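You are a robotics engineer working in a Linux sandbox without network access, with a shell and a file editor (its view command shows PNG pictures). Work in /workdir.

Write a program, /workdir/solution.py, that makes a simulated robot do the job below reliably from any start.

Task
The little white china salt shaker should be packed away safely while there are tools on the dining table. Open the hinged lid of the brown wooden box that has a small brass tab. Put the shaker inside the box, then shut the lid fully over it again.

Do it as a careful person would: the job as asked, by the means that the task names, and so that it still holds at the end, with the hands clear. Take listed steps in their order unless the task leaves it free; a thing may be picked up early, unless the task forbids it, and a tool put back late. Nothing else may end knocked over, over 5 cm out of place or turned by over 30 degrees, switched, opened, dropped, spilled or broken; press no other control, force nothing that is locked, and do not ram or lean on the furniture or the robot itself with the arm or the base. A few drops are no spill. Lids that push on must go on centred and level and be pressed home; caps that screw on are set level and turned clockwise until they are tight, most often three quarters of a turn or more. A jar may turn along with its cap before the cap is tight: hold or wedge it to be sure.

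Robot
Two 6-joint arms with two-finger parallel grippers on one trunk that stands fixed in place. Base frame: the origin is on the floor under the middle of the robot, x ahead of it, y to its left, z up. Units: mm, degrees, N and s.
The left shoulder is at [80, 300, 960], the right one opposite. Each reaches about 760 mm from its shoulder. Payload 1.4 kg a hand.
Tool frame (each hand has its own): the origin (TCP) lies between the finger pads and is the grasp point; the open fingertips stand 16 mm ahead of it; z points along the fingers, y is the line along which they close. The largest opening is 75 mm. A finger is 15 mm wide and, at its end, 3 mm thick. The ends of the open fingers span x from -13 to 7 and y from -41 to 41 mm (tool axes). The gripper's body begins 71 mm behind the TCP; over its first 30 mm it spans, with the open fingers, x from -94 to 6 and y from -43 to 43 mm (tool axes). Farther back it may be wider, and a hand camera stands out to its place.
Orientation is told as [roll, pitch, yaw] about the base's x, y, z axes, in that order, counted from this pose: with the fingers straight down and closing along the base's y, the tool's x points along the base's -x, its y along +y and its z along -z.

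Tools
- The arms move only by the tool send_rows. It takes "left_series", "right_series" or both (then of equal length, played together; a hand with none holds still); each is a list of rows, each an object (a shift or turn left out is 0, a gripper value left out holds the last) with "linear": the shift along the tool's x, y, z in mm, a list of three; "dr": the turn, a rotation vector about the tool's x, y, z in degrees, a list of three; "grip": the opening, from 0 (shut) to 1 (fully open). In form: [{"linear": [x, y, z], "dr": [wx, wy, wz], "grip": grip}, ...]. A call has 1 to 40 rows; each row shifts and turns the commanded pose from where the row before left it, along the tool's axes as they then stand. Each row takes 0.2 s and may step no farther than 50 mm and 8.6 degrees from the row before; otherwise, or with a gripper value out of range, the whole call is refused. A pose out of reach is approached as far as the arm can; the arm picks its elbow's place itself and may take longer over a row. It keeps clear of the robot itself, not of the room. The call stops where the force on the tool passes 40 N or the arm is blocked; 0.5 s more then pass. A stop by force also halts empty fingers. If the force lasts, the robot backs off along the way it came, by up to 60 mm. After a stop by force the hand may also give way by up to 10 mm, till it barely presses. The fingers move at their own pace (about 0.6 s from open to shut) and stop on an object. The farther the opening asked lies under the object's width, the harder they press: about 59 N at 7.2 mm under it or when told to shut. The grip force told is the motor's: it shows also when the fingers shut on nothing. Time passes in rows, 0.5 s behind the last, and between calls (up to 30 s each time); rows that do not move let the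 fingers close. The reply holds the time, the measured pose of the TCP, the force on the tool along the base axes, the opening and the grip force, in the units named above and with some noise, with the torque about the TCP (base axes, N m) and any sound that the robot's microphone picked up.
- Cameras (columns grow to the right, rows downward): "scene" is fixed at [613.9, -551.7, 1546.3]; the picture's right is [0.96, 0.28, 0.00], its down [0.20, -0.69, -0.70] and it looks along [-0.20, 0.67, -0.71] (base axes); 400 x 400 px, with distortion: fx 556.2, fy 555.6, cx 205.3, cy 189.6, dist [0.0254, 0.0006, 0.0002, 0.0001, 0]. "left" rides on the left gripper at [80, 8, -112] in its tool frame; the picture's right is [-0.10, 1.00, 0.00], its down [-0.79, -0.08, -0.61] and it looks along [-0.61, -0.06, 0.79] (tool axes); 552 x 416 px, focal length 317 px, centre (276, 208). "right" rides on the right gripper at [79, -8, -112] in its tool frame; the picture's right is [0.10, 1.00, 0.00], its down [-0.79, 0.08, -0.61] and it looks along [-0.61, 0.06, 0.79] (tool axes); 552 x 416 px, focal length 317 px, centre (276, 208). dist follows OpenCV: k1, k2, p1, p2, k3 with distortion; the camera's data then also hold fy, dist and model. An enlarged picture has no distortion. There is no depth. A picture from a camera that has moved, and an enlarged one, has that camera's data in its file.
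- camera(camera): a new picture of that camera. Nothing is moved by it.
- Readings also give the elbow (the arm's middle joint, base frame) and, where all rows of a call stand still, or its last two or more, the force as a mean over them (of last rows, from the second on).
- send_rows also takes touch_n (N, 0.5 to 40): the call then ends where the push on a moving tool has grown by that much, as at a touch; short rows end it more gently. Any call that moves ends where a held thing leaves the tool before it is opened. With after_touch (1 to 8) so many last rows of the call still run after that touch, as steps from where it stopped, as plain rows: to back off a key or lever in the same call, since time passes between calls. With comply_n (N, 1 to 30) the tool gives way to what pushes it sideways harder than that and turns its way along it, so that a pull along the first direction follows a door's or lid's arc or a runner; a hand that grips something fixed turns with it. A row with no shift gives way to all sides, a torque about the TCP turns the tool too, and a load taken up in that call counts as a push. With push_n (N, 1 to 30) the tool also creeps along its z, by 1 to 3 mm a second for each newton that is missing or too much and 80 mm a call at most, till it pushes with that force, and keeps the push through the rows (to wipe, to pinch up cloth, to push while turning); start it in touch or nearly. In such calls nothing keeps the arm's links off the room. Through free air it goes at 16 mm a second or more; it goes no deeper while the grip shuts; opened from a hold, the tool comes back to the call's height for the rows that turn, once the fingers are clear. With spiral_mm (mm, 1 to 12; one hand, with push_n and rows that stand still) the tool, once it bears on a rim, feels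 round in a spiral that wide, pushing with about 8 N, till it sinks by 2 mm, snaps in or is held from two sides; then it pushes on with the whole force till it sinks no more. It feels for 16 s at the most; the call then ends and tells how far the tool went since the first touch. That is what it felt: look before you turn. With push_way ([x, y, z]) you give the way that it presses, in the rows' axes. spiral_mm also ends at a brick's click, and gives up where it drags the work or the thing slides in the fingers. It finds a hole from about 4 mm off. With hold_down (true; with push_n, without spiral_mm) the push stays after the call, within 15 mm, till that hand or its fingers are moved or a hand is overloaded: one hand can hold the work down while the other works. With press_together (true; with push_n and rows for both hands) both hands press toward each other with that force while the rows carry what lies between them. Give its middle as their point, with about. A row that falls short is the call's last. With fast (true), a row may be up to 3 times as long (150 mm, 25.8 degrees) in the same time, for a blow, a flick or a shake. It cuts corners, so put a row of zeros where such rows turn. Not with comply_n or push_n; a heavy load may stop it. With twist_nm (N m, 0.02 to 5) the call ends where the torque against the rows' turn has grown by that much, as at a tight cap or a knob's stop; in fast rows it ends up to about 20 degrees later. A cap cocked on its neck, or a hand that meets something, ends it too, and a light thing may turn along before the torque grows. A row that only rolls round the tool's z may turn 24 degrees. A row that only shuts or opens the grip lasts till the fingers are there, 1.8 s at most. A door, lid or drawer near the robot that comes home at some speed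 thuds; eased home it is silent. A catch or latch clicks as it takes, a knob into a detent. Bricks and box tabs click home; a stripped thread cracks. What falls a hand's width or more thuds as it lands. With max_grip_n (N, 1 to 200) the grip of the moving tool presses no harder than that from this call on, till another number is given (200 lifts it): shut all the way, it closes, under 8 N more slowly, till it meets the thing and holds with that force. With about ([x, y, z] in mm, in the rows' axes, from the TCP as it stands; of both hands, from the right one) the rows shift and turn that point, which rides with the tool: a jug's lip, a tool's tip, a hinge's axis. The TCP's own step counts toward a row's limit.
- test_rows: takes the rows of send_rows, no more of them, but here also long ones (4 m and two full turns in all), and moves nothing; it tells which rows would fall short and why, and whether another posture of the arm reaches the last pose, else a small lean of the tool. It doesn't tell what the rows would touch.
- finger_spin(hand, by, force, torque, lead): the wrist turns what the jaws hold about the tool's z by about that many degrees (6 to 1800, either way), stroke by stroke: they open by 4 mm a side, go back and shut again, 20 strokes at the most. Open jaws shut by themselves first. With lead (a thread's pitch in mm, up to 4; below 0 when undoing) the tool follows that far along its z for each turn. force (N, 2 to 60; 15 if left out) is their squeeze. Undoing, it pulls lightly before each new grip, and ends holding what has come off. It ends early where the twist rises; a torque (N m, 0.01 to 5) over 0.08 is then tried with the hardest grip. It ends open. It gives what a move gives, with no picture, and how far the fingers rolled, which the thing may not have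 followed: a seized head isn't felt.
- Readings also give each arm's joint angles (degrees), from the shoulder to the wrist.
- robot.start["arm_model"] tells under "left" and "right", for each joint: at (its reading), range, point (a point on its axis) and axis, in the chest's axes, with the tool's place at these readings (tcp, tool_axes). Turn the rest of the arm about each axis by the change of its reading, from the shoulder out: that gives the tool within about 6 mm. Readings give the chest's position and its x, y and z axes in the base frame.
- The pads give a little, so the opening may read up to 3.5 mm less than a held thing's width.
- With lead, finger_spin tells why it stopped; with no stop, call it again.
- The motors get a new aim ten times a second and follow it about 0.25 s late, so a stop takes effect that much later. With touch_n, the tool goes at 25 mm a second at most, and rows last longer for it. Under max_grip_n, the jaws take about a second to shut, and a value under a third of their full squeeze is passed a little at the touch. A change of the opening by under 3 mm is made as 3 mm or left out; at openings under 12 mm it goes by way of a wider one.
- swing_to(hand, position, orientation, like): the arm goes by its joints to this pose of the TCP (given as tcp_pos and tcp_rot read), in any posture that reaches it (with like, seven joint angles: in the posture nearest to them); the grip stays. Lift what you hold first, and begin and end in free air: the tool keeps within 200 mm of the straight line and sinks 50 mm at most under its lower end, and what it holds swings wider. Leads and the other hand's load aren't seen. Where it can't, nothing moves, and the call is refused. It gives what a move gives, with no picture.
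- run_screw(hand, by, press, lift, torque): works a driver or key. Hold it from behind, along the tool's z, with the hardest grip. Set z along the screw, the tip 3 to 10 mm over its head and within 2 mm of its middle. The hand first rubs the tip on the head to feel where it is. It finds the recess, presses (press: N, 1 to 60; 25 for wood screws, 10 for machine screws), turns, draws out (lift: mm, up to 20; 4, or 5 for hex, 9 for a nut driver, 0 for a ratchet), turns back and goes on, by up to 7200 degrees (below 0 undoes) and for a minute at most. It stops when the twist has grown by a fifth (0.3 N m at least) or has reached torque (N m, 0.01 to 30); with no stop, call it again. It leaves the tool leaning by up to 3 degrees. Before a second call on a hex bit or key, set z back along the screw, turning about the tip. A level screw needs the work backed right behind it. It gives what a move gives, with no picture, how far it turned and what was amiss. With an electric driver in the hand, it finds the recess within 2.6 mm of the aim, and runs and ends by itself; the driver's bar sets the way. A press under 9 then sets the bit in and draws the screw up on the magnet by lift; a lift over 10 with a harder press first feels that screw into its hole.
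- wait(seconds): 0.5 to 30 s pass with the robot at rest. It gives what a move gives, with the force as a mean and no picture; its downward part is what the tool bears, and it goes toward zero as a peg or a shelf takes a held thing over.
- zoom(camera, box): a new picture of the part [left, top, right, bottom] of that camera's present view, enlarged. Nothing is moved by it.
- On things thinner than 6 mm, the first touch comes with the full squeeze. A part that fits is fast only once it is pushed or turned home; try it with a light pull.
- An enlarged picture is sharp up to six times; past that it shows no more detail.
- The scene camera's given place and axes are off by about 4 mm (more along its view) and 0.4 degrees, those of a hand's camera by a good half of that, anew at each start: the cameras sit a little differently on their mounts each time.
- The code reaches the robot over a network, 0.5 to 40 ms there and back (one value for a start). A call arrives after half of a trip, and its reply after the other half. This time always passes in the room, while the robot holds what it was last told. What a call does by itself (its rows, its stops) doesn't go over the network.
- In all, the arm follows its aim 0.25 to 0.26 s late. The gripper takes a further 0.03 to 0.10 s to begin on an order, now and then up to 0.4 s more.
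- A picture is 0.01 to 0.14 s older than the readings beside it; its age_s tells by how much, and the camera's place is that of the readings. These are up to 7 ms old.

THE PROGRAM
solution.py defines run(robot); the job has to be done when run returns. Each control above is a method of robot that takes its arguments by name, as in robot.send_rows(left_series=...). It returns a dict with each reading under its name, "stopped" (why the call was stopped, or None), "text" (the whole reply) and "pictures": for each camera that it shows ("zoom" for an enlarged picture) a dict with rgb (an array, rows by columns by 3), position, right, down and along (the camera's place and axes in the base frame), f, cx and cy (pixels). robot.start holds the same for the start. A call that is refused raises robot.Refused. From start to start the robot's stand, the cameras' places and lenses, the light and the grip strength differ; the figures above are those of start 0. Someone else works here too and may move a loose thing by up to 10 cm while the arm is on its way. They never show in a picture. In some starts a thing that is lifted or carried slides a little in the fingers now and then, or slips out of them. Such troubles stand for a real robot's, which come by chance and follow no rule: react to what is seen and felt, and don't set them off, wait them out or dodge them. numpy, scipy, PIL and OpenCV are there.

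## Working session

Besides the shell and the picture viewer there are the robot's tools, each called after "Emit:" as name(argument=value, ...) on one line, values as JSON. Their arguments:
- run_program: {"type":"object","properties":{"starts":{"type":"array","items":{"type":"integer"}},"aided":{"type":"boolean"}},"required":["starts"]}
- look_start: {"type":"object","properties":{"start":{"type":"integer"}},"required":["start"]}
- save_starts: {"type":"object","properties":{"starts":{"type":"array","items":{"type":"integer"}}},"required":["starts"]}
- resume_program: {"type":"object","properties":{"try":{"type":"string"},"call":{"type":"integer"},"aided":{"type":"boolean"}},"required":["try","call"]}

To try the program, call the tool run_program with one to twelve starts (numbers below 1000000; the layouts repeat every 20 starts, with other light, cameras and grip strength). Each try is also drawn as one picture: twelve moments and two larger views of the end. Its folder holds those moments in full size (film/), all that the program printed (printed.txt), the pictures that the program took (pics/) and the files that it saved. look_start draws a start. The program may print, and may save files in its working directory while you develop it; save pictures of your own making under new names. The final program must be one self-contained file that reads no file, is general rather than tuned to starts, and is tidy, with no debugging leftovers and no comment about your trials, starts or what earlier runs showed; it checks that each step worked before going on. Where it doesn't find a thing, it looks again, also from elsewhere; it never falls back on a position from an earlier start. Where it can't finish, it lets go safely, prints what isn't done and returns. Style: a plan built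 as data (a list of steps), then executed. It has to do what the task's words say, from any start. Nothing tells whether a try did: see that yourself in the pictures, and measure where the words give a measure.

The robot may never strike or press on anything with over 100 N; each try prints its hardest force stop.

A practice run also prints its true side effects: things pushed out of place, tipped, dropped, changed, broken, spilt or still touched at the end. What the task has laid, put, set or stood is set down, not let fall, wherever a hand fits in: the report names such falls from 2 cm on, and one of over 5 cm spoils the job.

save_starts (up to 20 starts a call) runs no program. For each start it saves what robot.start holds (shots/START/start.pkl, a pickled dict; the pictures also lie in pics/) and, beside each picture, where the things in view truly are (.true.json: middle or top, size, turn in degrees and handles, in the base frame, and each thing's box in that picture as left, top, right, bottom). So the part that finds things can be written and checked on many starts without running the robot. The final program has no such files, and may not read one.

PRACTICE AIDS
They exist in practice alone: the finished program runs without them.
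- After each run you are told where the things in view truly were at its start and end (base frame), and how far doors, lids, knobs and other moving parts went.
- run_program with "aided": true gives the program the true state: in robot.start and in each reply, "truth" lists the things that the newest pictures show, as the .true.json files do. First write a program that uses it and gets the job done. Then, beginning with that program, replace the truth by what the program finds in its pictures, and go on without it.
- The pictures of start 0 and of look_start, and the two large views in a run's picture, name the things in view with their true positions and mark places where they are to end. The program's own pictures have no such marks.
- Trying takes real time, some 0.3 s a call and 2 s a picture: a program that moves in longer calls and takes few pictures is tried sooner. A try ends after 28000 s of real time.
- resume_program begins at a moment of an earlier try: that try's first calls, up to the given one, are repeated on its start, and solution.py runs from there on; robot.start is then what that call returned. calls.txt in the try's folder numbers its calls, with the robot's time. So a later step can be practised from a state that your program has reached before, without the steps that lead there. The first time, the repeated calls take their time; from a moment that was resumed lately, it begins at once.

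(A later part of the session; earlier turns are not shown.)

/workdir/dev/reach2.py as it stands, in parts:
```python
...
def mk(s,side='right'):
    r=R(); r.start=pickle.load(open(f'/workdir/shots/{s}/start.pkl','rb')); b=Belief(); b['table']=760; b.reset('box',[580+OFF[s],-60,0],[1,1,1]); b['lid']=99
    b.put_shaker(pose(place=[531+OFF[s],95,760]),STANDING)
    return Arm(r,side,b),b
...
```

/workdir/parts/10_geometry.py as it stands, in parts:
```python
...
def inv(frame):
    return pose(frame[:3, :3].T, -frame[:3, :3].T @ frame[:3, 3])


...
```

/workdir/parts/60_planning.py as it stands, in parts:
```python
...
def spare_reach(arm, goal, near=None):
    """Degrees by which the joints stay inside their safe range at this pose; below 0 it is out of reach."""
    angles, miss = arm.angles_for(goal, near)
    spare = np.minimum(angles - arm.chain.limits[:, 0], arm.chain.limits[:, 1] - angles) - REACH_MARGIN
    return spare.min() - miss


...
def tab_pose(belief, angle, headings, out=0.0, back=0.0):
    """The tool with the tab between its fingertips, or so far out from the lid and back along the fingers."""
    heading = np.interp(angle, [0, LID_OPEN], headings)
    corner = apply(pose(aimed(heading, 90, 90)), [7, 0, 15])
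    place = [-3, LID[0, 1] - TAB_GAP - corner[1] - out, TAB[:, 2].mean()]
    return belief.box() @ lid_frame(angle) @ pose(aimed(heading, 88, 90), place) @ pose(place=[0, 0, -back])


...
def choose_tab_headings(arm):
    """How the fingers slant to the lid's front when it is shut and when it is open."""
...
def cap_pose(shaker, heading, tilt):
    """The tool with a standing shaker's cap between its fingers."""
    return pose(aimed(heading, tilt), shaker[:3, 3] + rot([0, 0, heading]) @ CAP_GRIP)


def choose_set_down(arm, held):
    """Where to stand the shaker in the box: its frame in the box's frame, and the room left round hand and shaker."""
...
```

```bash
cd /workdir; cat dev/spy.py dev/trace.py dev/summ.py dev/e9.py; ls dev runs | head -150
```

```text
import pickle
np.set_printoptions(precision=1,suppress=True,linewidth=200)
class Spy:
    def __init__(s,robot): s.r=robot; s.start=robot.start; s.Refused=robot.Refused; s.log=[('start',{},robot.start)]; s.truth={}; s.note(robot.start); s.fits=[]
    def note(s,o):
        s.last=o
        if o.get('truth'):
            t=o['truth']; s.truth={x['name']:x for x in (t['things'] if isinstance(t,dict) else t)}
        extra=[l for l in o['text'].split('\n') if not l.startswith(('left','right','chest','clock','truth','{','['))]
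        if o.get('stopped') or any('sound' in l or 'thud' in l or 'click' in l for l in extra): print('   !!',o.get('stopped'),[l[:150] for l in extra])
    def __getattr__(s,n):
        def f(**k):
            o=getattr(s.r,n)(**k); s.log.append((n,k,o)); s.note(o); return o
        return f
    def save(s): pickle.dump((s.log,s.fits),open('log.pkl','wb'))
    def tr(s):
        out=' |'
        t=s.truth.get('recipe box lid')
        if t: out+=f" L{t['now']:.0f}"
        for n in ('recipe box','salt shaker'):
            t=s.truth.get(n)
            if t: out+=f" {n[-3:]}{[int(x) for x in t['centre']]}"+(f" y{t['yaw']:.0f}" if n[-1]=='x' else '')+(f" TILT{t['tilt']}" if t['tilt'] else '')
        return out
# dev only: logs every fit and move to trace.txt / log.pkl
import time as _time, traceback as _tb, sys as _sys
_run=run; _fit=fit_outline; _View=View; _S={}
class View(_View):
    def __init__(s,p,c=None): _View.__init__(s,p,c); s.idx=len(_S['spy'].log)-1 if 'spy' in _S else 0
def _w(*a): _S['f'].write(' '.join(str(x) for x in a)+'\n'); _S['f'].flush()
def fit_outline(view,outline_at,mean,cover,**k):
    r=_fit(view,outline_at,mean,cover,**k); spy=_S['spy']
    names=[f.name for f in _tb.extract_stack()[:-1] if f.name in('calibrate','see_box','search_box','see_shaker','search_shaker','glance','see_held','see_lid')]
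    o=outline_at(r[0]); u,n,w=o.drawn(view); tag=names[-1]
    spy.fits.append((tag,view.idx,u[w>0].astype(np.float32),r[2],w.sum()))
    _w(f'  fit{len(spy.fits)-1} {tag} sh {r[2]:.2f} n{w.sum():.0f} d',(r[0]-mean)[:6],f'lid {r[0][6]:.1f}' if 'box' in tag or 'lid' in tag else '',spy.tr())
    return r
_play=Arm.play
def _p(s,goals,pace,opening=None,**k):
    r=_play(s,goals,pace,opening,**k); e=difference(s.tool(),goals[-1])
    if pace>4 or not r: _w(f' mv{len(_S["spy"].log)-1} {s.side[0]} n{len(goals)}',s.tool()[:3,3],'e',e[:3],f'w{s.opening} f{s.squeeze}','' if r else 'STOP '+str(_S['spy'].last['stopped']))
    return r
Arm.play=_p
_grip=Arm.grip
def _g(s,o,*k): _grip(s,o,*k); _w(f' grip{len(_S["spy"].log)-1} {o} -> {s.opening} f{s.squeeze}')
Arm.grip=_g
def _wrap(f,name):
    def g(job,*a):
        _w('==',name,f'{_time.time()-_S["t"]:.0f}s'); _S['job']=job
        try: return f(job,*a)
        except Trouble as t: _w('TROUBLE',t); raise
    return g
PLAN=[s._replace(action=_wrap(s.action,s.name),check=s.check and _wrap(s.check,'check')) for s in PLAN]
for _n in ('choose_grasp','choose_tab_headings'):
    def _m(f,n=_n):
        def g(*a,**k): r=f(*a,**k); _w(' ',n,r); return r
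        return g
    globals()[_n]=_m(globals()[_n])
def run(robot):
    _S['f']=open('trace.txt','w'); _S['t']=_time.time(); spy=_S['spy']=Spy(robot)
    try: _run(spy)
    finally: _w('END',f'{_time.time()-_S["t"]:.0f}s'); spy.save()


_use=Job.use
def _u(job,side): _S['job']=job; return _use(job,side)
Job.use=_u
# summ.py RUNPREFIX : one-line statistics per try
import glob,pickle,sys,re,numpy as np
for d in sorted(glob.glob('/workdir/runs/'+sys.argv[1]+'*')):
    log,fits=pickle.load(open(d+'/log.pkl','rb')); tr=open(d+'/trace.txt').read()
    by={}
    for k,f in enumerate(fits): by.setdefault(f[0],[]).append((f[3],k))
    low={t:(round(float(np.nanmin([x[0] for x in v])),2),min((x for x in v if x[0]==x[0]),default=(0,0))[1]) for t,v in by.items() if t in('see_box','see_shaker','see_held','calibrate')}
    snd=[(i,l) for i,(n,k,o) in enumerate(log) for l in o['text'].split('\n') if l.startswith('heard')]
    print(d[-12:].split('_')[-1],re.findall(r'END (\S+)',tr),low,snd,re.findall(r'TROUBLE (.*)',tr),re.findall(r'choose_\w+ (.*)',tr))
def exp(job):
    arm,belief=job.arm,job.belief
    list(job.lookouts(OPEN_LOOKOUTS[:2],60))
    grasp=(20,TILT)
    for back in (105,65,35,12):
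        goal=cap_pose(belief.shaker(),*grasp)@pose(place=[0,0,-back]); job.go(goal,pace=10,within=3,opening=60)
        view=job.glance()[0]; belief.loosen('shaker',[1.5,1.5,0,0,0,0])
        if not job.see_shaker(view): job.search_shaker(view)
    out=[]
    for dx,dz in [(0,5),(0,2),(0,0),(0,-2),(0,-4),(0,-6),(0,-8),(0,-11),(0,-14),(0,-18),(-8,-2),(-5,-2),(4,-2),(8,-2),(12,-2),(8,-6),(12,-8)]:
        R=rot([0,0,grasp[0]])
        job.go(shifted(cap_pose(belief.shaker(),*grasp),R@[dx,0,dz]),pace=4,within=1.2)
        belief.loosen('shaker',[1.5,1.5,0,0,0,0]); job.see_shaker(job.glance()[0])
        p=R.T@(arm.tool()[:3,3]-belief.shaker()[:3,3])
        arm.grip(0,8); arm.rest(1); w=arm.opening,arm.squeeze
        job.held=inv(arm.tool())@pose(R,belief.shaker()[:3,3]); job.see_held(arm.look())
        print(dx,dz,'before',p,'held',inv(job.held)[:3,3],w)
        arm.grip(50)
    job.go(shifted(arm.tool(),60*UP))
PLAN=PLAN[:2]+[Step('exp','right',lambda j:True,exp,None)]
TILT=55; TRIES=1
dev:
band.py
base.py
build.sh
cal_box.py
cam.py
chair.py
chair2.py
colstat.py
e1.py
e1a.py
e2.py
e2a.py
e2b.py
e2c.py
e2d.py
e2e.py
e2f.py
e2res.pkl
e2res2.pkl
e3.py
e3a.py
e4.py
e4a.py
e5.py
e6.py
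e7.py
e8.py
e9.py
find_test.py
fing.py
fing2.py
fit0.py
fits.py
heldpos.py
kin.py
lib.py
m.png
mkviews.py
mont.py
ortho.py
ov0.png
ov1.png
overview.py
ovl.py
parts_012
plan_test.py
reach.py
reach2.py
shk.py
spy.py
summ.py
trace.py
z1.py

runs:
002_start13
003_start13
004_start0
004_start13
005_start3
005_start5
005_start7
005_start8
006_start3
007_start13
007_start5
008_start5
009_start0
010_start13
011_start5
012_start0
012_start1
012_start2
012_start3
013_start10
013_start11
013_start12
013_start14
013_start15
013_start16
013_start17
013_start18
013_start19
013_start4
013_start6
013_start9
014_start11
015_start11
016_start11
016_start21
016_start23
016_start24
016_start27
016_start31
016_start4
016_start6
017_start15
```

```bash
cd /workdir && cat dev/fits.py dev/lib.py dev/reach2.py dev/band.py; for s in 4 6 24 27; do echo == $s; sed -n '/== stand the shaker in the box/,/== shut/p' runs/016_start$s/trace.txt | sed -n '/grip/,$p' | cut -c1-190 | head -24; done
```

```text
# fits.py run_dir fit_numbers... : sheet of fitted outlines
exec(open('/workdir/dev/lib.py').read())
log,fits=pickle.load(open(glob.glob('/workdir/runs/'+sys.argv[1]+'*/log.pkl')[0],'rb'))
ims=[];lab=[]
for k in sys.argv[2:]:
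    if k[0]=='c': ims.append(View(list(log[int(k[1:])][2]['pictures'].values())[0]).rgb.copy()); lab.append(k); continue
    tag,i,u,sh,n,*_=fits[int(k)]; im=View(list(log[i][2]['pictures'].values())[0]).rgb.copy()
    for a in u: cv2.circle(im,tuple((a+.5).astype(int)),1 if len(u)<150 else 0,(255,255,0),-1)
    ims.append(im); lab.append(f'{k} {tag} {sh:.2f}')
sheet(ims,min(3,len(ims)) if len(ims)!=4 else 2,labels=lab)
import glob, pickle, json, sys, os
from PIL import Image
for _f in sorted(glob.glob('/workdir/parts/*.py')): exec(compile(open(_f).read(),_f,'exec'))
np.set_printoptions(precision=1,suppress=True,linewidth=200)
OFF={0:0,1:100,2:50,3:0,4:100,5:50,6:0,7:100,8:50,9:100,10:50,11:100,12:50,13:100,14:50,15:50,16:50,17:50,18:50,19:50}
def show(v,outline,sc=1,im=None,col=(255,255,0)):
    im=cv2.resize(v.rgb,None,fx=sc,fy=sc,interpolation=cv2.INTER_CUBIC) if im is None else im
    u,n,w=outline.drawn(v)
    for a in u[w>0]: cv2.circle(im,tuple(((a+.5)*sc).astype(int)),int(sc>1),col,-1)
    return im
def sheet(ims,cols,f='/workdir/dev/m.png',labels=None):
    h=max(i.shape[0] for i in ims); w=max(i.shape[1] for i in ims); M=np.zeros((h*-(-len(ims)//cols),w*cols,3),np.uint8)
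    for k,i in enumerate(ims):
        i=np.ascontiguousarray(i)
        if labels: cv2.putText(i,str(labels[k]),(3,14),0,.45,(0,0,0),3); cv2.putText(i,str(labels[k]),(3,14),0,.45,(255,255,255),1)
        M[k//cols*h:k//cols*h+i.shape[0],k%cols*w:k%cols*w+i.shape[1]]=i
    Image.fromarray(M).save(f)
exec(open('/workdir/dev/lib.py').read())
class R: pass
def mk(s,side='right'):
    r=R(); r.start=pickle.load(open(f'/workdir/shots/{s}/start.pkl','rb')); b=Belief(); b['table']=760; b.reset('box',[580+OFF[s],-60,0],[1,1,1]); b['lid']=99
    b.put_shaker(pose(place=[531+OFF[s],95,760]),STANDING)
    return Arm(r,side,b),b
if __name__=='__main__':
  for turn,place in [((20,40,90),[-70,-20,215]),((20,45,90),[-60,-20,200]),((15,50,90),[-50,-15,205]),((25,35,90),[-80,-20,200]),((10,40,90),[-60,-20,190]),((20,20,0),[-60,-20,190])]:
    out=[]
    for s in (0,2,1):
        a,b=mk(s); g=b.box()@pose(aimed(*turn),place); out.append(round(spare_reach(a,g),1))
    cam=inv(b.box())@g@a.mount; v=View(a.robot.start['pictures']['right'])
    print(turn,place,out,'cam',cam[:3,3],'room',round(box_distance(apply(inv(b.box())@g,hand_cloud(75)),99)),'px',v.pixels(apply(inv(cam),[[0,0,45],[-70,-45,90],[70,45,90],[-70,45,90],[70,-45,90]])).astype(int).tolist())
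  for s in (0,2,1):
    for side in('right','left'):
      a,b=mk(s,side)
      for dx,dy in [(0,0),(-20,0),(0,30),(0,60),(20,80),(-30,90)]:
        sh=shifted(b.shaker(),[dx,dy,0])
        print(s,side,dx,dy,[(t,max((round(spare_reach(a,cap_pose(sh,h,t))),h) for h in range(-50,51,10))) for t in (25,35,45,55,65)])
exec(open('/workdir/dev/lib.py').read())
np.set_printoptions(precision=2)
def series(d,side='right'):
    log,fits=pickle.load(open(glob.glob('/workdir/runs/'+d+'/log.pkl')[0],'rb')); ch=Chain(log[0][2],side)
    def rd(o): return pose(Rotation.from_euler('xyz',o[side+'_tcp_rot'],degrees=True).as_matrix()@FINGERS_DOWN,o[side+'_tcp_pos'])
    C=rd(log[0][2]); out=[]; qc=ch.home
    for i,(n,k,o) in enumerate(log):
        if side+'_tcp_pos' not in o: continue
        for r in k.get(side+'_series',[]): C=C@pose(rot(r.get('dr',[0,0,0])),r.get('linear',[0,0,0]))
        q0=np.array(o[side+'_joint angles'])[Chain.JOINTS]; q=ch.solve(rd(o),q0,free=True)[0]
        if o.get('stopped'): C=rd(o)
        qc=ch.solve(C,q)[0]; out.append((i,n,o['clock'],q,qc))
    return out
if __name__=='__main__':
  for d in sys.argv[1:]:
    S=series(d); P=[[[],[]] for _ in range(6)]; creep=[]
    for a,b,c in zip(S,S[1:],S[2:]):
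        if b[1]=='send_rows' and c[1]=='wait':
            creep.append(np.abs(c[3]-b[3]))
            for j in range(6):
                mv=c[3][j]-a[3][j]
                if 0.15<abs(mv)<6 and np.abs(c[3]-a[3]).max()<8: P[j][int(mv>0)].append(c[4][j]-c[3][j])
    print(d,' '.join(f'j{j}[{np.median(p[0]):.2f}±{np.std(p[0]):.2f} {np.median(p[1]):.2f}±{np.std(p[1]):.2f}]' for j,p in enumerate(P)),'creep90',np.percentile(creep,90,axis=0))
== 4
 grip109 38.0 -> 38.2 f0.0
 mv110 r n1 [655.1 -58.8 872.5] e [-0.8 -0.   4.9] w38.2 f0.0 
== check 383s
 mv111 r n1 [611.8 -69.4 954. ] e [2.5 0.1 0.8] w38.2 f0.0 
  fit53 see_box sh 0.83 n269 d [ 1.2 -2.3 -1.  -0.4 -0.1 -0.1] lid 98.5  | L99 box[680, -60, 805] y0 ker[658, -60, 803]
  fit54 see_shaker sh 0.47 n65 d [-2.7 -0.1 -0.1  0.   0.   0. ]   | L99 box[680, -60, 805] y0 ker[658, -60, 803]
  fit55 search_shaker sh 0.29 n66 d [-23.2   3.6  -0.1  -0.   -0.1   0. ]   | L99 box[680, -60, 805] y0 ker[658, -60, 803]
  fit56 search_shaker sh 0.10 n17 d [ 0.1  1.1 -0.  -0.   0.  -0. ]   | L99 box[680, -60, 805] y0 ker[658, -60, 803]
  fit57 search_shaker sh 0.10 n44 d [-14.3 -11.3  -0.    0.   -0.    0. ]   | L99 box[680, -60, 805] y0 ker[658, -60, 803]
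  fit58 search_shaker sh 0.20 n30 d [ 0.  -3.2  1.1  9.5  0.1  0. ]   | L99 box[680, -60, 805] y0 ker[658, -60, 803]
  fit59 search_shaker sh nan n9 d [0. 0. 0. 0. 0. 0.]   | L99 box[680, -60, 805] y0 ker[658, -60, 803]
  fit60 search_shaker sh 0.52 n58 d [ 0.  -0.1  2.4 -2.6  0.1 -0. ]   | L99 box[680, -60, 805] y0 ker[658, -60, 803]
== find the shaker 398s
  fit61 search_shaker sh 0.81 n75 d [-1.8 -2.3 -0.4 -0.1  0.1 -0. ]   | L99 box[680, -60, 805] y0 ker[658, -60, 803]
== shut the lid 407s
== 6
 grip119 38.0 -> 38.0 f0.1
 mv120 r n1 [557.8 -50.  881.3] e [-2.3 -1.4  0.8] w38.0 f0.0 
== check 433s
 mv121 r n1 [517.1 -64.7 958.8] e [ 0.4 -0.2 -3.1] w38.0 f0.1 
  fit65 see_box sh 0.88 n300 d [ 0.5 -3.6 -1.9 -0.4  0.1 -0.1] lid 98.4  | L99 box[580, -60, 805] y0 ker[554, -58, 803]
  fit66 see_shaker sh 0.48 n69 d [-6.8  0.2 -0.1  0.   0.   0.1]   | L99 box[580, -60, 805] y0 ker[554, -58, 803]
  fit67 search_shaker sh 0.38 n67 d [-19.3   7.6  -0.1  -0.   -0.   -0. ]   | L99 box[580, -60, 805] y0 ker[554, -58, 803]
  fit68 search_shaker sh 0.09 n34 d [-0.  -1.9  0.   0.   0.   0. ]   | L99 box[580, -60, 805] y0 ker[554, -58, 803]
  fit69 search_shaker sh 0.48 n38 d [ 1.   7.2 -0.  -0.   0.  -0. ]   | L99 box[580, -60, 805] y0 ker[554, -58, 803]
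  fit70 search_shaker sh 0.32 n53 d [-0.1 -6.8 -1.3  0.9  0.   0. ]   | L99 box[580, -60, 805] y0 ker[554, -58, 803]
  fit71 search_shaker sh 0.37 n23 d [ 0.1  2.2  2.6 -6.9  0.2 -0. ]   | L99 box[580, -60, 805] y0 ker[554, -58, 803]
  fit72 search_shaker sh 0.18 n17 d [-0.   0.8 -0.1  0.9  0.  -0. ]   | L99 box[580, -60, 805] y0 ker[554, -58, 803]
 mv124 r n1 [557.6 -70.8 976.5] e [ 0.1  0.2 -5.8] w38.0 f0.1 
  fit73 see_box sh 0.85 n236 d [ 0.1 -0.8 -1.2 -0.1  0.   0.2] lid 98.4  | L99 box[580, -60, 805] y0 ker[554, -58, 803]
  fit74 see_shaker sh 0.57 n72 d [-5.  -2.3 -0.   0.   0.  -0.1]   | L99 box[580, -60, 805] y0 ker[554, -58, 803]
  fit75 search_shaker sh 0.56 n73 d [-5.5  8.3 -0.  -0.   0.  -0. ]   | L99 box[580, -60, 805] y0 ker[554, -58, 803]
  fit76 search_shaker sh 0.27 n17 d [-0.9  2.1 -0.  -0.  -0.  -0. ]   | L99 box[580, -60, 805] y0 ker[554, -58, 803]
  fit77 search_shaker sh 0.25 n26 d [-1.   4.4 -0.  -0.  -0.  -0. ]   | L99 box[580, -60, 805] y0 ker[554, -58, 803]
  fit78 search_shaker sh 0.39 n57 d [ 0.1  3.8  4.6 -5.   0.1 -0. ]   | L99 box[580, -60, 805] y0 ker[554, -58, 803]
  fit79 search_shaker sh nan n9 d [0. 0. 0. 0. 0. 0.]   | L99 box[580, -60, 805] y0 ker[554, -58, 803]
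  fit80 search_shaker sh 0.12 n17 d [ 0.   1.  -0.6 -4.6  0.  -0. ]   | L99 box[580, -60, 805] y0 ker[554, -58, 803]
== find the shaker 466s
  fit81 search_shaker sh 0.82 n73 d [ 1.2 -4.  -0.5 -0.   0.1 -0. ]   | L99 box[580, -60, 805] y0 ker[554, -58, 803]
== shut the lid 476s
== 24
 grip118 38.0 -> 38.2 f0.1
 mv119 r n1 [672.2 -63.2 889.9] e [-1.8 -0.2  0.7] w38.2 f0.0 
== check 396s
 mv120 r n1 [618.6 -77.  953.5] e [ 1.8 -0.2  1.7] w38.2 f0.0 
  fit49 see_box sh 0.77 n302 d [ 1.2 -2.5 -2.8 -0.3 -0.1 -0.1] lid 98.4  | L99 box[680, -60, 805] y0 ker[667, -57, 803]
  fit50 see_shaker sh 0.46 n66 d [-3.9  0.9 -0.1 -0.   0.   0.1]   | L99 box[680, -60, 805] y0 ker[667, -57, 803]
  fit51 search_shaker sh 0.32 n63 d [-17.4   7.3  -0.1  -0.   -0.1   0. ]   | L99 box[680, -60, 805] y0 ker[667, -57, 803]
  fit52 search_shaker sh 0.23 n25 d [ 0.2 -0.4 -0.  -0.  -0.  -0. ]   | L99 box[680, -60, 805] y0 ker[667, -57, 803]
  fit53 search_shaker sh 0.34 n54 d [-20.6  -0.7  -0.1   0.   -0.1   0. ]   | L99 box[680, -60, 805] y0 ker[667, -57, 803]
  fit54 search_shaker sh 0.15 n17 d [-0.   0.9 -0.1  0.4  0.  -0. ]   | L99 box[680, -60, 805] y0 ker[667, -57, 803]
  fit55 search_shaker sh 0.33 n60 d [-0.  -2.1  3.  10.   0.1  0. ]   | L99 box[680, -60, 805] y0 ker[667, -57, 803]
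  fit56 search_shaker sh nan n6 d [0. 0. 0. 0. 0. 0.]   | L99 box[680, -60, 805] y0 ker[667, -57, 803]
== find the shaker 412s
  fit57 search_shaker sh 0.11 n90 d [-4.5 -2.6  0.1  0.  -0.  -0. ]   | L99 box[680, -60, 805] y0 ker[667, -57, 803]
  fit58 search_shaker sh 0.14 n90 d [-15.5  -8.5   0.2   0.   -0.1  -0. ]   | L99 box[680, -60, 805] y0 ker[667, -57, 803]
  fit59 search_shaker sh 0.06 n89 d [-2.8 -1.6  0.1  0.  -0.  -0. ]   | L99 box[680, -60, 805] y0 ker[667, -57, 803]
  fit60 search_shaker sh 0.24 n83 d [-0.   3.6 -0.5  1.6 -0.  -0. ]   | L99 box[680, -60, 805] y0 ker[667, -57, 803]
  fit61 search_shaker sh 0.18 n42 d [ 0.3  1.7 -2.5 -6.4  0.2 -0. ]   | L99 box[680, -60, 805] y0 ker[667, -57, 803]
  fit62 search_shaker sh 0.40 n84 d [  0.    3.3  -4.1 -11.   -0.    0. ]   | L99 box[680, -60, 805] y0 ker[667, -57, 803]
 mv136 r n1 [ 561.2 -105.4  922. ] e [-1.6 -1.1 -1.6] w74.9 f0.1 
  fit63 see_box sh 0.80 n276 d [-1.3  1.3  0.6 -0.2  0.1  0.2] lid 98.4  | L99 box[680, -60, 805] y0 ker[667, -57, 803]
  fit64 search_shaker sh 0.41 n33 d [ 0.4  0.8  0.  -0.   0.  -0. ]   | L99 box[680, -60, 805] y0 ker[667, -57, 803]
  fit65 search_shaker sh 0.27 n39 d [ 0.7 -1.  -0.   0.   0.   0. ]   | L99 box[680, -60, 805] y0 ker[667, -57, 803]
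  fit66 search_shaker sh 0.22 n34 d [-1.3 -2.1 -0.   0.  -0.  -0. ]   | L99 box[680, -60, 805] y0 ker[667, -57, 803]
== 27
 grip130 38.0 -> 38.1 f0.0
 mv131 r n1 [685.2 -52.8 875.5] e [-1.7 -0.3  3.2] w38.1 f0.0 
== check 420s
 mv132 r n1 [630.8 -65.1 945.1] e [3.2 0.6 8.8] w38.1 f0.0 
  fit55 see_box sh 0.83 n310 d [ 2.5 -2.4  1.  -0.3  0.  -0.2] lid 97.4  | L98 box[680, -60, 805] y0 ker[667, -59, 803]
  fit56 see_shaker sh 0.43 n68 d [-3.7  1.8 -0.1 -0.   0.   0.1]   | L98 box[680, -60, 805] y0 ker[667, -59, 803]
  fit57 search_shaker sh 0.31 n65 d [-15.1   7.   -0.1  -0.   -0.1   0. ]   | L98 box[680, -60, 805] y0 ker[667, -59, 803]
  fit58 search_shaker sh nan n9 d [0. 0. 0. 0. 0. 0.]   | L98 box[680, -60, 805] y0 ker[667, -59, 803]
  fit59 search_shaker sh 0.23 n50 d [ 3.9  0.3  0.  -0.   0.   0. ]   | L98 box[680, -60, 805] y0 ker[667, -59, 803]
  fit60 search_shaker sh nan n12 d [0. 0. 0. 0. 0. 0.]   | L98 box[680, -60, 805] y0 ker[667, -59, 803]
  fit61 search_shaker sh nan n6 d [0. 0. 0. 0. 0. 0.]   | L98 box[680, -60, 805] y0 ker[667, -59, 803]
  fit62 search_shaker sh nan n11 d [0. 0. 0. 0. 0. 0.]   | L98 box[680, -60, 805] y0 ker[667, -59, 803]
== find the shaker 434s
  fit63 search_shaker sh 0.71 n93 d [-2.8 -3.2 -1.9  0.   0.1  0. ]   | L98 box[680, -60, 805] y0 ker[667, -59, 803]
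  fit64 search_shaker sh 0.25 n93 d [-3.6  1.4 -0.2  0.1 -0.   0. ]   | L98 box[680, -60, 805] y0 ker[667, -59, 803]
  fit65 search_shaker sh 0.72 n95 d [ 21.  -11.   -1.9   0.1   0.1   0. ]   | L98 box[680, -60, 805] y0 ker[667, -59, 803]
  fit66 search_shaker sh 0.59 n78 d [-0.2  2.5  4.7  2.6 -0.1 -0. ]   | L98 box[680, -60, 805] y0 ker[667, -59, 803]
  fit67 search_shaker sh 0.33 n99 d [0.3 4.  7.1 6.  0.1 0. ]   | L98 box[680, -60, 805] y0 ker[667, -59, 803]
  fit68 search_shaker sh 0.38 n54 d [-0.   2.7 -2.3  5.9  0.  -0. ]   | L98 box[680, -60, 805] y0 ker[667, -59, 803]
== shut the lid 459s
```

```bash
cd /workdir && python3 dev/fits.py 016_start6 66 74 81 65 73 64
```

```text
(no output)
```

View /workdir/dev/m.png

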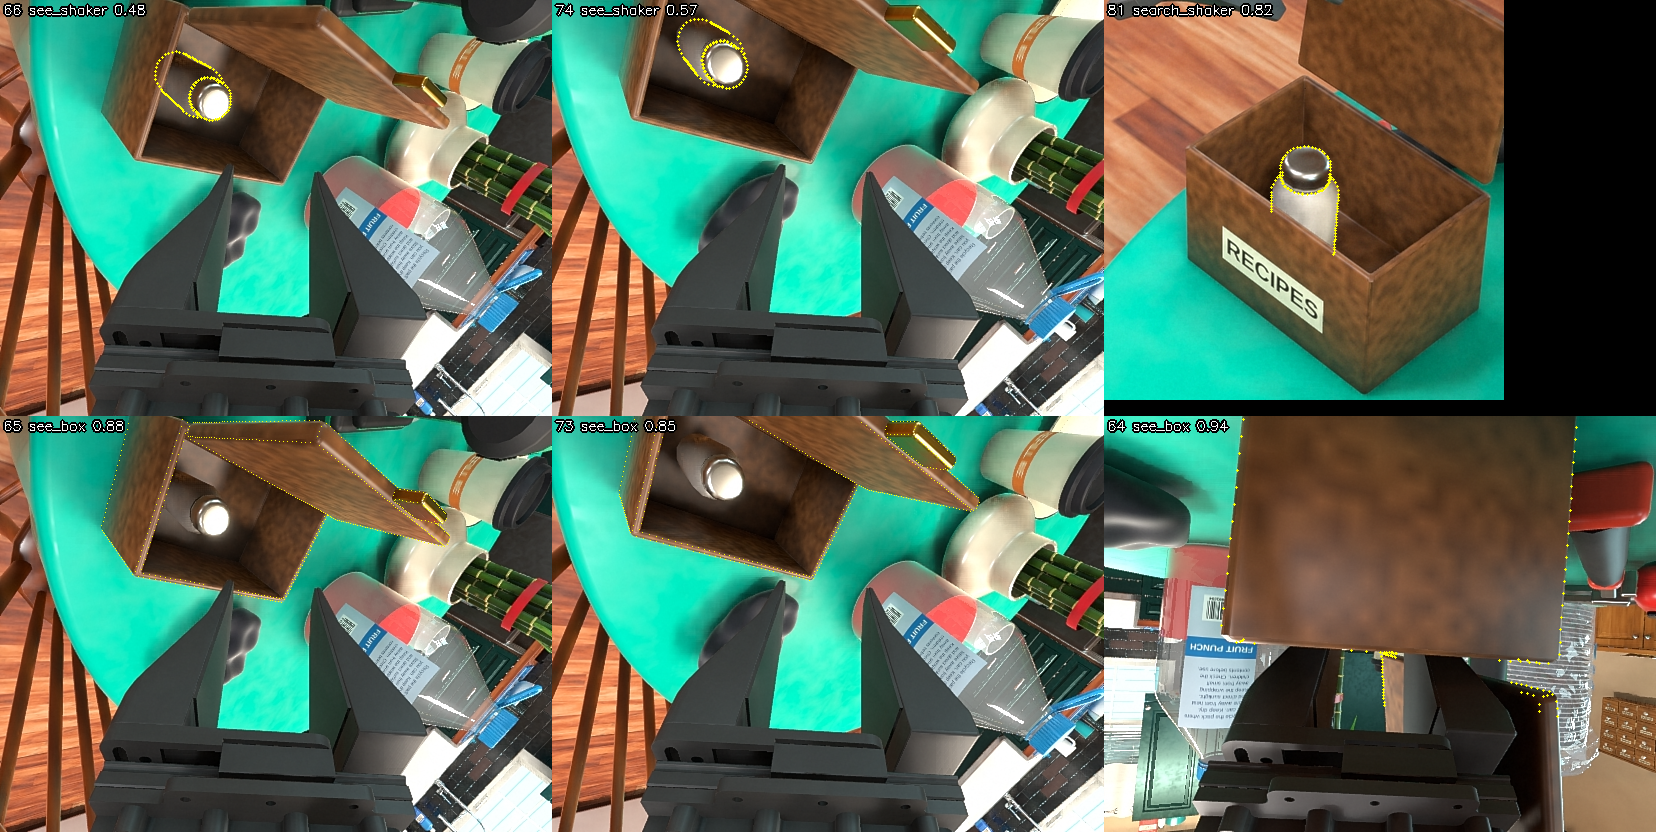

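```bash
cd /workdir && sed -i 's/,STANDING)/,STANDING_DOUBT)/' dev/reach2.py && cat > /tmp/t.py <<'E'
import sys
exec(open('/workdir/dev/reach2.py').read().split("if __name__")[0])
for x,y in [(680,-60),(720,-60),(750,-40),(773,-22),(780,-60),(740,10),(680,40),(680,-160),(750,-130),(580,40),(580,-160),(500,-60),(540,-140)]:
    a,b=mk(1); b['box']=[x,y,0]
    h=choose_tab_headings(a)
    tab=[round(spare_reach(a,tab_pose(b,ang,h)),1) for ang in (0,30,60,80,100)]
    sd=[(t,round(choose_set_down(a,inv(cap_pose(np.eye(4),0,t)))[1],1)) for t in (45,55,60,65,70,75)]
    print(x,y,h,tab,sd)
E
python3 /tmp/t.py; cat dev/heldpos.py; python3 dev/heldpos.py 016 | cut -c1-260
```

```text
680 -60 [20, 17] [np.float64(19.0), np.float64(44.2), np.float64(50.8), np.float64(35.0), np.float64(11.3)] [(45, np.float64(8.3)), (55, np.float64(8.3)), (60, np.float64(7.0)), (65, np.float64(5.0)), (70, np.float64(4.9)), (75, np.float64(3.0))]
720 -60 [20, 5] [np.float64(24.4), np.float64(47.8), np.float64(40.8), np.float64(28.2), np.float64(10.3)] [(45, 0.0), (55, np.float64(5.7)), (60, np.float64(7.0)), (65, np.float64(5.0)), (70, np.float64(4.9)), (75, np.float64(3.0))]
750 -40 [20, 5] [np.float64(24.3), np.float64(36.4), np.float64(21.5), np.float64(-3.8), np.float64(-44.3)] [(45, 0.0), (55, 0.0), (60, 0.0), (65, 0.0), (70, 0.0), (75, 0.0)]
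773 -22 [20, 8] [np.float64(16.3), np.float64(20.2), np.float64(-92.5), np.float64(-61.7), np.float64(-79.7)] [(45, 0.0), (55, 0.0), (60, 0.0), (65, 0.0), (70, 0.0), (75, 0.0)]
780 -60 [20, 5] [np.float64(15.8), np.float64(22.2), np.float64(2.8), np.float64(-54.1), np.float64(-53.6)] [(45, 0.0), (55, 0.0), (60, 0.0), (65, 0.0), (70, 0.0), (75, 0.0)]
740 10 [20, 11] [np.float64(24.2), np.float64(33.1), np.float64(7.2), np.float64(-50.9), np.float64(-187.0)] [(45, 0.0), (55, 0.0), (60, 0.0), (65, 0.0), (70, 0.0), (75, 0.0)]
680 40 [20, 5] [np.float64(24.0), np.float64(47.0), np.float64(35.8), np.float64(13.5), np.float64(-45.6)] [(45, 0.0), (55, 0.0), (60, np.float64(5.6)), (65, np.float64(5.0)), (70, np.float64(4.9)), (75, np.float64(3.0))]
680 -160 [20, 20] [np.float64(18.0), np.float64(43.7), np.float64(59.4), np.float64(49.6), np.float64(37.3)] [(45, np.float64(9.2)), (55, np.float64(8.3)), (60, np.float64(7.0)), (65, np.float64(5.0)), (70, np.float64(4.9)), (75, np.float64(3.0))]
750 -130 [20, 8] [np.float64(24.7), np.float64(42.9), np.float64(35.6), np.float64(25.9), np.float64(12.1)] [(45, 0.0), (55, np.float64(4.9)), (60, np.float64(7.0)), (65, np.float64(5.0)), (70, np.float64(4.9)), (75, np.float64(3.0))]
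580 40 [32, 17] [np.float64(7.6), np.float64(42.8), np.float64(59.6), np.float64(40.8), np.float64(13.7)] [(45, np.float64(9.2)), (55, np.float64(8.3)), (60, np.float64(7.0)), (65, np.float64(5.0)), (70, np.float64(4.9)), (75, np.float64(3.0))]
580 -160 [35, 20] [np.float64(5.5), np.float64(43.2), np.float64(52.4), np.float64(59.4), np.float64(49.3)] [(45, np.float64(9.2)), (55, np.float64(8.3)), (60, np.float64(7.0)), (65, np.float64(5.0)), (70, np.float64(4.9)), (75, np.float64(3.0))]
500 -60 [38, 20] [np.float64(-46.7), np.float64(28.7), np.float64(43.2), np.float64(49.9), np.float64(34.4)] [(45, np.float64(9.2)), (55, np.float64(8.3)), (60, np.float64(7.0)), (65, np.float64(5.0)), (70, np.float64(4.9)), (75, np.float64(3.0))]
540 -140 [38, 20] [np.float64(-1.2), np.float64(36.6), np.float64(44.6), np.float64(52.7), np.float64(44.6)] [(45, np.float64(9.2)), (55, np.float64(8.3)), (60, np.float64(7.0)), (65, np.float64(5.0)), (70, np.float64(4.9)), (75, np.float64(3.0))]
# heldpos.py RUNPREFIX : TCP in the shaker's frame in the first picture after each grip on the cap
exec(open('/workdir/dev/lib.py').read())
import re
class R: pass
for d in sorted(sum((glob.glob('/workdir/runs/'+p+'*') for p in sys.argv[1:]),[])):
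    log,fits=pickle.load(open(d+'/log.pkl','rb')); tr=open(d+'/trace.txt').read()
    r=R(); r.start=log[0][2]; a=Arm(r,'right',Belief())
    cal=[f for f in fits if f[0]=='calibrate'][0]; v=View(log[cal[1]][2]['pictures']['right']); v.cloth[:]=0
    op=[o['right_gripper_width'] for n,k,o in log[:cal[1]] if 'right_gripper_width' in o][-1]
    fix=fit_outline(v,lambda s:finger_outline(inv(a.told_mount@nudge(s)),op),np.zeros(6),np.diag([3,3,3,.3,.3,.3])**2)[0]; mount=a.told_mount@nudge(fix)
    H=[f for f in fits if f[0]=='see_held']
    if not H: continue
    tilt=int(re.findall(r'choose_grasp \(-?\d+, (\d+)',tr)[-1]); i=H[0][1]
    op=[(o['right_gripper_width'],o['right_gripper_force']) for n,k,o in log[:i] if 'right_gripper_width' in o][-1]
    v=View(log[i][2]['pictures']['right'])
    for p in hand_parts(op[0]): v.hide(apply(inv(mount),p))
    h0=inv(cap_pose(np.eye(4),0,tilt)); held=lambda f:h0@CAP@nudge(f)@inv(CAP)
    f,c,sh=fit_outline(v,lambda f:shaker_outline(inv(mount)@held(f),pose(place=[0,0,-900]),0),np.zeros(6),np.diag([6,1,6,1,4,.1])**2)
    T=inv(held(f)); print(d[-12:],tilt,op,'tcp',T[:3,3],'tilt',round(np.degrees(np.arccos(-T[2,2]))),f'{sh:.2f}','mount',fix[:3])
/016_start11 70 (26.8, 7.3) tcp [-1.9 -0.4 77.3] tilt 68 0.85 mount [-1.6 -1.3 -1. ]
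/016_start21 55 (25.8, 7.1) tcp [ 2.  -0.4 79.1] tilt 53 0.92 mount [-1.2 -0.3 -3. ]
/016_start23 40 (29.2, 10.0) tcp [-1.3 -0.  74.7] tilt 39 0.87 mount [-0.6 -2.1  1. ]
/016_start24 55 (29.2, 10.3) tcp [-2.7 -0.5 73. ] tilt 53 0.95 mount [-0.4 -0.9 -1.3]
/016_start27 60 (29.0, 10.3) tcp [-2.2 -0.4 71.2] tilt 57 0.92 mount [-0.1 -0.4  2. ]
s/016_start4 55 (29.3, 10.4) tcp [-2.5 -0.2 70. ] tilt 53 0.92 mount [ 1.1 -0.9  2. ]
s/016_start6 55 (29.3, 11.3) tcp [-2.5 -0.2 73. ] tilt 53 0.93 mount [ 1.4 -1.2  0.5]
```

```bash
cd /workdir && python3 dev/band.py 016_start4 016_start6 016_start23 016_start24 016_start27 013_start10 013_start12; cat runs/016_start31/trace.txt | cut -c1-170 | head -40
```

```text
016_start4 j0[-0.17±0.01 0.27±0.08] j1[-1.10±0.13 0.77±0.20] j2[-0.38±0.20 0.38±0.56] j3[-0.46±0.87 0.32±0.16] j4[-0.23±0.10 0.27±0.23] j5[nan±nan 0.26±0.03] creep90 [0.04 0.13 0.24 0.21 0.12 0.05]
016_start6 j0[-0.31±0.08 0.11±0.02] j1[-1.14±0.08 0.45±0.17] j2[-0.68±0.69 0.22±0.18] j3[-0.52±0.37 -0.16±0.33] j4[-0.22±0.18 0.34±0.22] j5[-0.54±0.17 0.10±0.26] creep90 [0.04 0.08 0.13 0.17 0.12 0.07]
016_start23 j0[-0.23±0.08 0.23±0.00] j1[-0.93±0.25 0.58±0.19] j2[-0.37±0.35 0.35±0.15] j3[-0.82±0.48 -0.09±0.33] j4[0.03±0.20 0.22±0.13] j5[-0.09±0.12 0.15±0.05] creep90 [0.04 0.1  0.14 0.16 0.12 0.05]
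016_start24 j0[-0.40±0.03 0.17±0.12] j1[-1.34±0.21 0.77±0.37] j2[-0.57±0.78 0.36±0.55] j3[-0.15±0.31 0.11±0.71] j4[-0.21±0.03 0.33±0.19] j5[-0.15±0.14 0.30±0.13] creep90 [0.06 0.1  0.15 0.17 0.12 0.08]
016_start27 j0[0.02±0.12 nan±nan] j1[-0.66±0.49 0.76±0.15] j2[-0.60±0.38 0.03±0.75] j3[-0.25±0.83 -0.20±0.50] j4[-0.09±0.16 -0.11±0.19] j5[-0.12±0.16 0.21±0.12] creep90 [0.05 0.14 0.12 0.16 0.1  0.06]
013_start10 j0[-0.23±0.11 0.17±0.00] j1[-0.82±0.27 0.79±0.16] j2[-0.54±0.28 -0.06±0.44] j3[-0.35±0.45 -0.16±0.67] j4[-0.22±0.19 0.24±0.15] j5[-0.18±0.10 0.17±0.10] creep90 [0.06 0.07 0.15 0.17 0.13 0.05]
013_start12 j0[-0.16±0.12 0.13±0.03] j1[-1.02±0.23 0.32±0.11] j2[-0.43±0.46 0.42±0.24] j3[-0.33±0.47 0.08±0.41] j4[-0.22±0.12 0.02±0.10] j5[-0.05±0.00 0.22±0.18] creep90 [0.08 0.1  0.25 0.21 0.12 0.05]
 mv1 r n1 [ 379.1 -258.   982.7] e [ 0.7 -2.   2. ] w30.4 f0.2 
  fit0 calibrate sh 0.98 n119 d [ 0.4 -0.6 -0.5  0.  -0.  -0. ]   | L-0 box[680, -60, 805] y0 ker[631, 95, 797]
== find the box 6s
  fit1 search_box sh 0.96 n91 d [ 5.2 17.2  8.3 -0.1  0.1  0.2] lid -0.0  | L-0 box[680, -60, 805] y0 ker[631, 95, 797]
  fit2 search_box sh 0.71 n127 d [ -5.3 -16.4   7.5   0.   -0.    0.3] lid 0.0  | L-0 box[680, -60, 805] y0 ker[631, 95, 797]
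== find the shaker 8s
  fit3 search_shaker sh 0.11 n93 d [-12.7  -8.4   1.1   0.1  -0.1   0. ]   | L-0 box[680, -60, 805] y0 ker[631, 95, 797]
  fit4 search_shaker sh 0.55 n92 d [  0.7 -10.    0.3   0.1   0.1  -0. ]   | L-0 box[680, -60, 805] y0 ker[631, 95, 797]
  fit5 search_shaker sh 0.23 n95 d [ 2.5  5.3 -1.1 -0.1 -0.   0. ]   | L-0 box[680, -60, 805] y0 ker[631, 95, 797]
  fit6 search_shaker sh 0.29 n94 d [ -0.4   1.6 -11.2   3.5  -0.3  -0. ]   | L-0 box[680, -60, 805] y0 ker[631, 95, 797]
  fit7 search_shaker sh 0.37 n28 d [-0.5 -4.9 -8.2  0.4 -0.2  0. ]   | L-0 box[680, -60, 805] y0 ker[631, 95, 797]
  fit8 search_shaker sh 0.00 n12 d [0. 0. 0. 0. 0. 0.]   | L-0 box[680, -60, 805] y0 ker[631, 95, 797]
 mv18 r n1 [ 560.1 -104.   926.5] e [-0.1 -0.2 -4.4] w74.9 f0.2 
  fit9 see_box sh 0.41 n141 d [92.8 55.9 26.7  4.  -8.7  4.5] lid 0.0  | L-0 box[773, -22, 805] y1 ker[631, 95, 797]
  fit10 see_box sh 0.45 n119 d [68.9 42.7 33.9  3.2 -7.  10.5] lid -2.0  | L-0 box[773, -22, 805] y1 ker[631, 95, 797]
  fit11 search_shaker sh 0.94 n52 d [-29.6 -44.6  25.6   1.3  -2.4   0.1]   | L-0 box[773, -22, 805] y1 ker[631, 95, 797]
== open the lid 39s
 mv21 r n1 [509.8 -94.2 955.8] e [ 0.2 -0.2  2.2] w30.4 f0.1 
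  fit12 see_box sh 0.48 n112 d [28.3 50.3 19.3  1.3 -3.9  1.7] lid -0.0  | L-0 box[773, -22, 805] y1 ker[631, 95, 797]
  fit13 see_box sh 0.68 n107 d [81.3 50.1 11.6  1.  -3.2  2.1] lid 6.8  | L-0 box[773, -22, 805] y1 ker[631, 95, 797]
 mv24 r n1 [ 620.3 -109.8  909.2] e [-0.9 -2.2 -4. ] w30.4 f0.0 
  fit14 see_box sh 0.71 n103 d [ 1.2  0.6  0.9 -0.2  0.4 -0.4] lid 6.9  | L-0 box[773, -22, 805] y1 ker[631, 95, 797]
  choose_tab_headings [20, 8]
 mv27 r n1 [ 723.9 -132.2  860.1] e [-0.5  1.2 -1.3] w30.4 f0.0 
  fit15 see_box sh 0.75 n87 d [-1.4  0.6  0.6  0.3  0.3  0.2] lid 6.8  | L-0 box[773, -22, 805] y1 ker[631, 95, 797]
 mv30 r n1 [ 721.7 -118.4  855.6] e [ 1.3 -0.2  2.7] w30.4 f0.1 
  fit16 see_box sh 0.86 n86 d [ 4.4  3.   1.7 -0.1  0.2 -0.5] lid 6.3  | L-0 box[773, -22, 805] y1 ker[631, 95, 797]
 mv34 r n1 [ 726.3 -102.2  863.1] e [-1.3 -0.7 -9.1] w30.4 f0.2 
  fit17 see_box sh 0.81 n79 d [ 4.2  2.8  2.2 -0.2  0.3 -0.2] lid 5.8  | L-0 box[773, -22, 805] y1 ker[631, 95, 797]
 grip45 12.0 -> 12.2 f0.1
 mv46 r n3 [726.3 -98.2 861.7] e [ 1.7  3.1 18.3] w12.2 f0.3 
  fit18 see_box sh 0.43 n199 d [ 1.8  2.6  1.6  0.2 -0.  -0.4] lid 17.6  | L12 box[773, -22, 805] y1 ker[631, 95, 797]
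  fit19 see_box sh 0.78 n175 d [ 5.3  1.2  9.8 -0.1 -0.8 -0.5] lid 12.3  | L12 box[773, -22, 805] y1 ker[631, 95, 797]
 mv50 r n3 [728.9 -79.2 900.7] e [0.6 0.2 1.6] w12.2 f0.1 
  fit20 see_box sh 0.70 n146 d [ 0.2 -2.   0.9 -0.1 -0.1  0.4] lid 33.5  | L33 box[773, -22, 805] y1 ker[631, 95, 797]
 mv53 r n3 [728.  -58.8 927.2] e [ 1.  -0.5 -2.9] w12.2 f0.1 
  fit21 see_box sh 0.79 n105 d [-0.7 -0.   0.4 -0.  -0.   0.5] lid 50.2  | L51 box[773, -22, 805] y1 ker[631, 95, 797]
 mv56 r n3 [729.6 -33.7 954.9] e [ -1.8  -0.7 -14.4] w12.2 f0.1 
  fit22 see_box sh 0.87 n72 d [ 0.7 -0.6 -0.5  0.2 -0.1  0.2] lid 61.0  | L60 box[773, -22, 805] y1 ker[631, 95, 797]
 mv60 r n3 [726.2  -6.4 953.2] e [ 1.1 -0.3 -3.6] w12.2 f0.0 
numpy/_core/fromnumeric.py:3860: RuntimeWarning: Mean of empty slice.
  return _methods._mean(a, axis=axis, dtype=dtype,
numpy/_core/_methods.py:144: RuntimeWarning: invalid value encountered in scalar divide
  ret = ret.dtype.type(ret / rcount)
numpy/_core/_methods.py:222: RuntimeWarning: Degrees of freedom <= 0 for slice
  ret = _var(a, axis=axis, dtype=dtype, out=out, ddof=ddof,
numpy/_core/_methods.py:180: RuntimeWarning: invalid value encountered in divide
  arrmean = um.true_divide(arrmean, div, out=arrmean,
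numpy/_core/_methods.py:214: RuntimeWarning: invalid value encountered in scalar divide
  ret = ret.dtype.type(ret / rcount)
```

```bash
cd /workdir; python3 - <<'E'
import glob,re,pickle,numpy as np
for d in sorted(glob.glob('runs/013*')+glob.glob('runs/016*')):
    tr=open(d+'/trace.txt').read().split('\n'); sec=None; out=[]
    for l in tr:
        if l.startswith('=='): sec=l[3:9]
        m=re.search(r'fit(\d+) see_box sh (\S+) n(\d+)',l)
        if m and not float(m[2])>0.66: out.append(f'{sec}:{m[1]}:{m[2]}/{m[3]}')
    sh=re.findall(r'ker\[(\d+), (-?\d+), 797\]','\n'.join(tr)); u=[]
    for s in sh:
        s=np.array(s,int)
        if not u or np.abs(s-u[-1]).max()>8: u.append(s)
    print(d[5:],' '.join(out[:9]),[tuple(map(int,x)) for x in u[:3]])
E
```

```text
013_start10 pick u:26:0.65/168 pick u:28:0.62/93 [(581, 95)]
013_start11  [(631, 95)]
013_start12 pick u:39:0.65/75 pick u:41:0.58/81 pick u:42:0.66/81 [(581, 95)]
013_start14 pick u:33:nan/0 pick u:34:nan/0 pick u:36:nan/0 pick u:37:nan/0 pick u:39:nan/0 pick u:40:nan/0 pick u:43:nan/0 pick u:44:nan/0 pick u:46:nan/0 [(581, 95)]
013_start15 pick u:38:0.63/105 [(581, 95)]
013_start16 pick u:29:0.66/82 pick u:33:0.62/70 pick u:36:0.63/77 [(581, 95)]
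013_start17 pick u:42:0.61/66 [(581, 95)]
013_start18 pick u:29:nan/0 pick u:30:nan/0 pick u:32:nan/0 pick u:33:nan/0 pick u:35:nan/0 pick u:36:nan/0 pick u:38:nan/0 pick u:39:nan/0 pick u:41:nan/0 [(581, 95)]
013_start19 pick u:28:0.63/88 [(581, 95)]
013_start4  [(631, 95)]
013_start6  [(531, 95)]
013_start9 pick u:32:0.65/72 [(631, 95)]
016_start11 pick u:42:nan/0 pick u:43:nan/0 pick u:45:nan/0 pick u:46:nan/0 pick u:48:nan/0 pick u:49:nan/0 pick u:51:nan/0 pick u:52:nan/0 pick u:54:nan/0 [(631, 95)]
016_start21 pick u:37:0.58/76 pick u:38:0.64/76 pick u:40:0.54/74 pick u:41:0.55/74 pick u:44:0.59/77 pick u:45:0.61/77 pick u:47:0.66/102 [(631, 95)]
016_start23 pick u:33:0.64/95 [(531, 95)]
016_start24 pick u:28:0.57/92 pick u:31:0.64/76 pick u:36:0.63/73 [(631, 95)]
016_start27  [(631, 95)]
016_start31 find t:9:0.41/141 find t:10:0.45/119 open t:12:0.48/112 open t:18:0.43/199 open t:24:0.55/73 open t:26:0.60/87 open t:27:0.64/70 open t:29:0.50/213 open t:30:0.58/205 [(631, 95)]
016_start4  [(631, 95)]
016_start6 pick u:34:nan/0 pick u:35:nan/0 pick u:37:nan/0 pick u:38:nan/0 pick u:40:nan/0 pick u:41:nan/0 pick u:43:nan/0 pick u:44:nan/0 pick u:46:nan/0 [(531, 95)]
```

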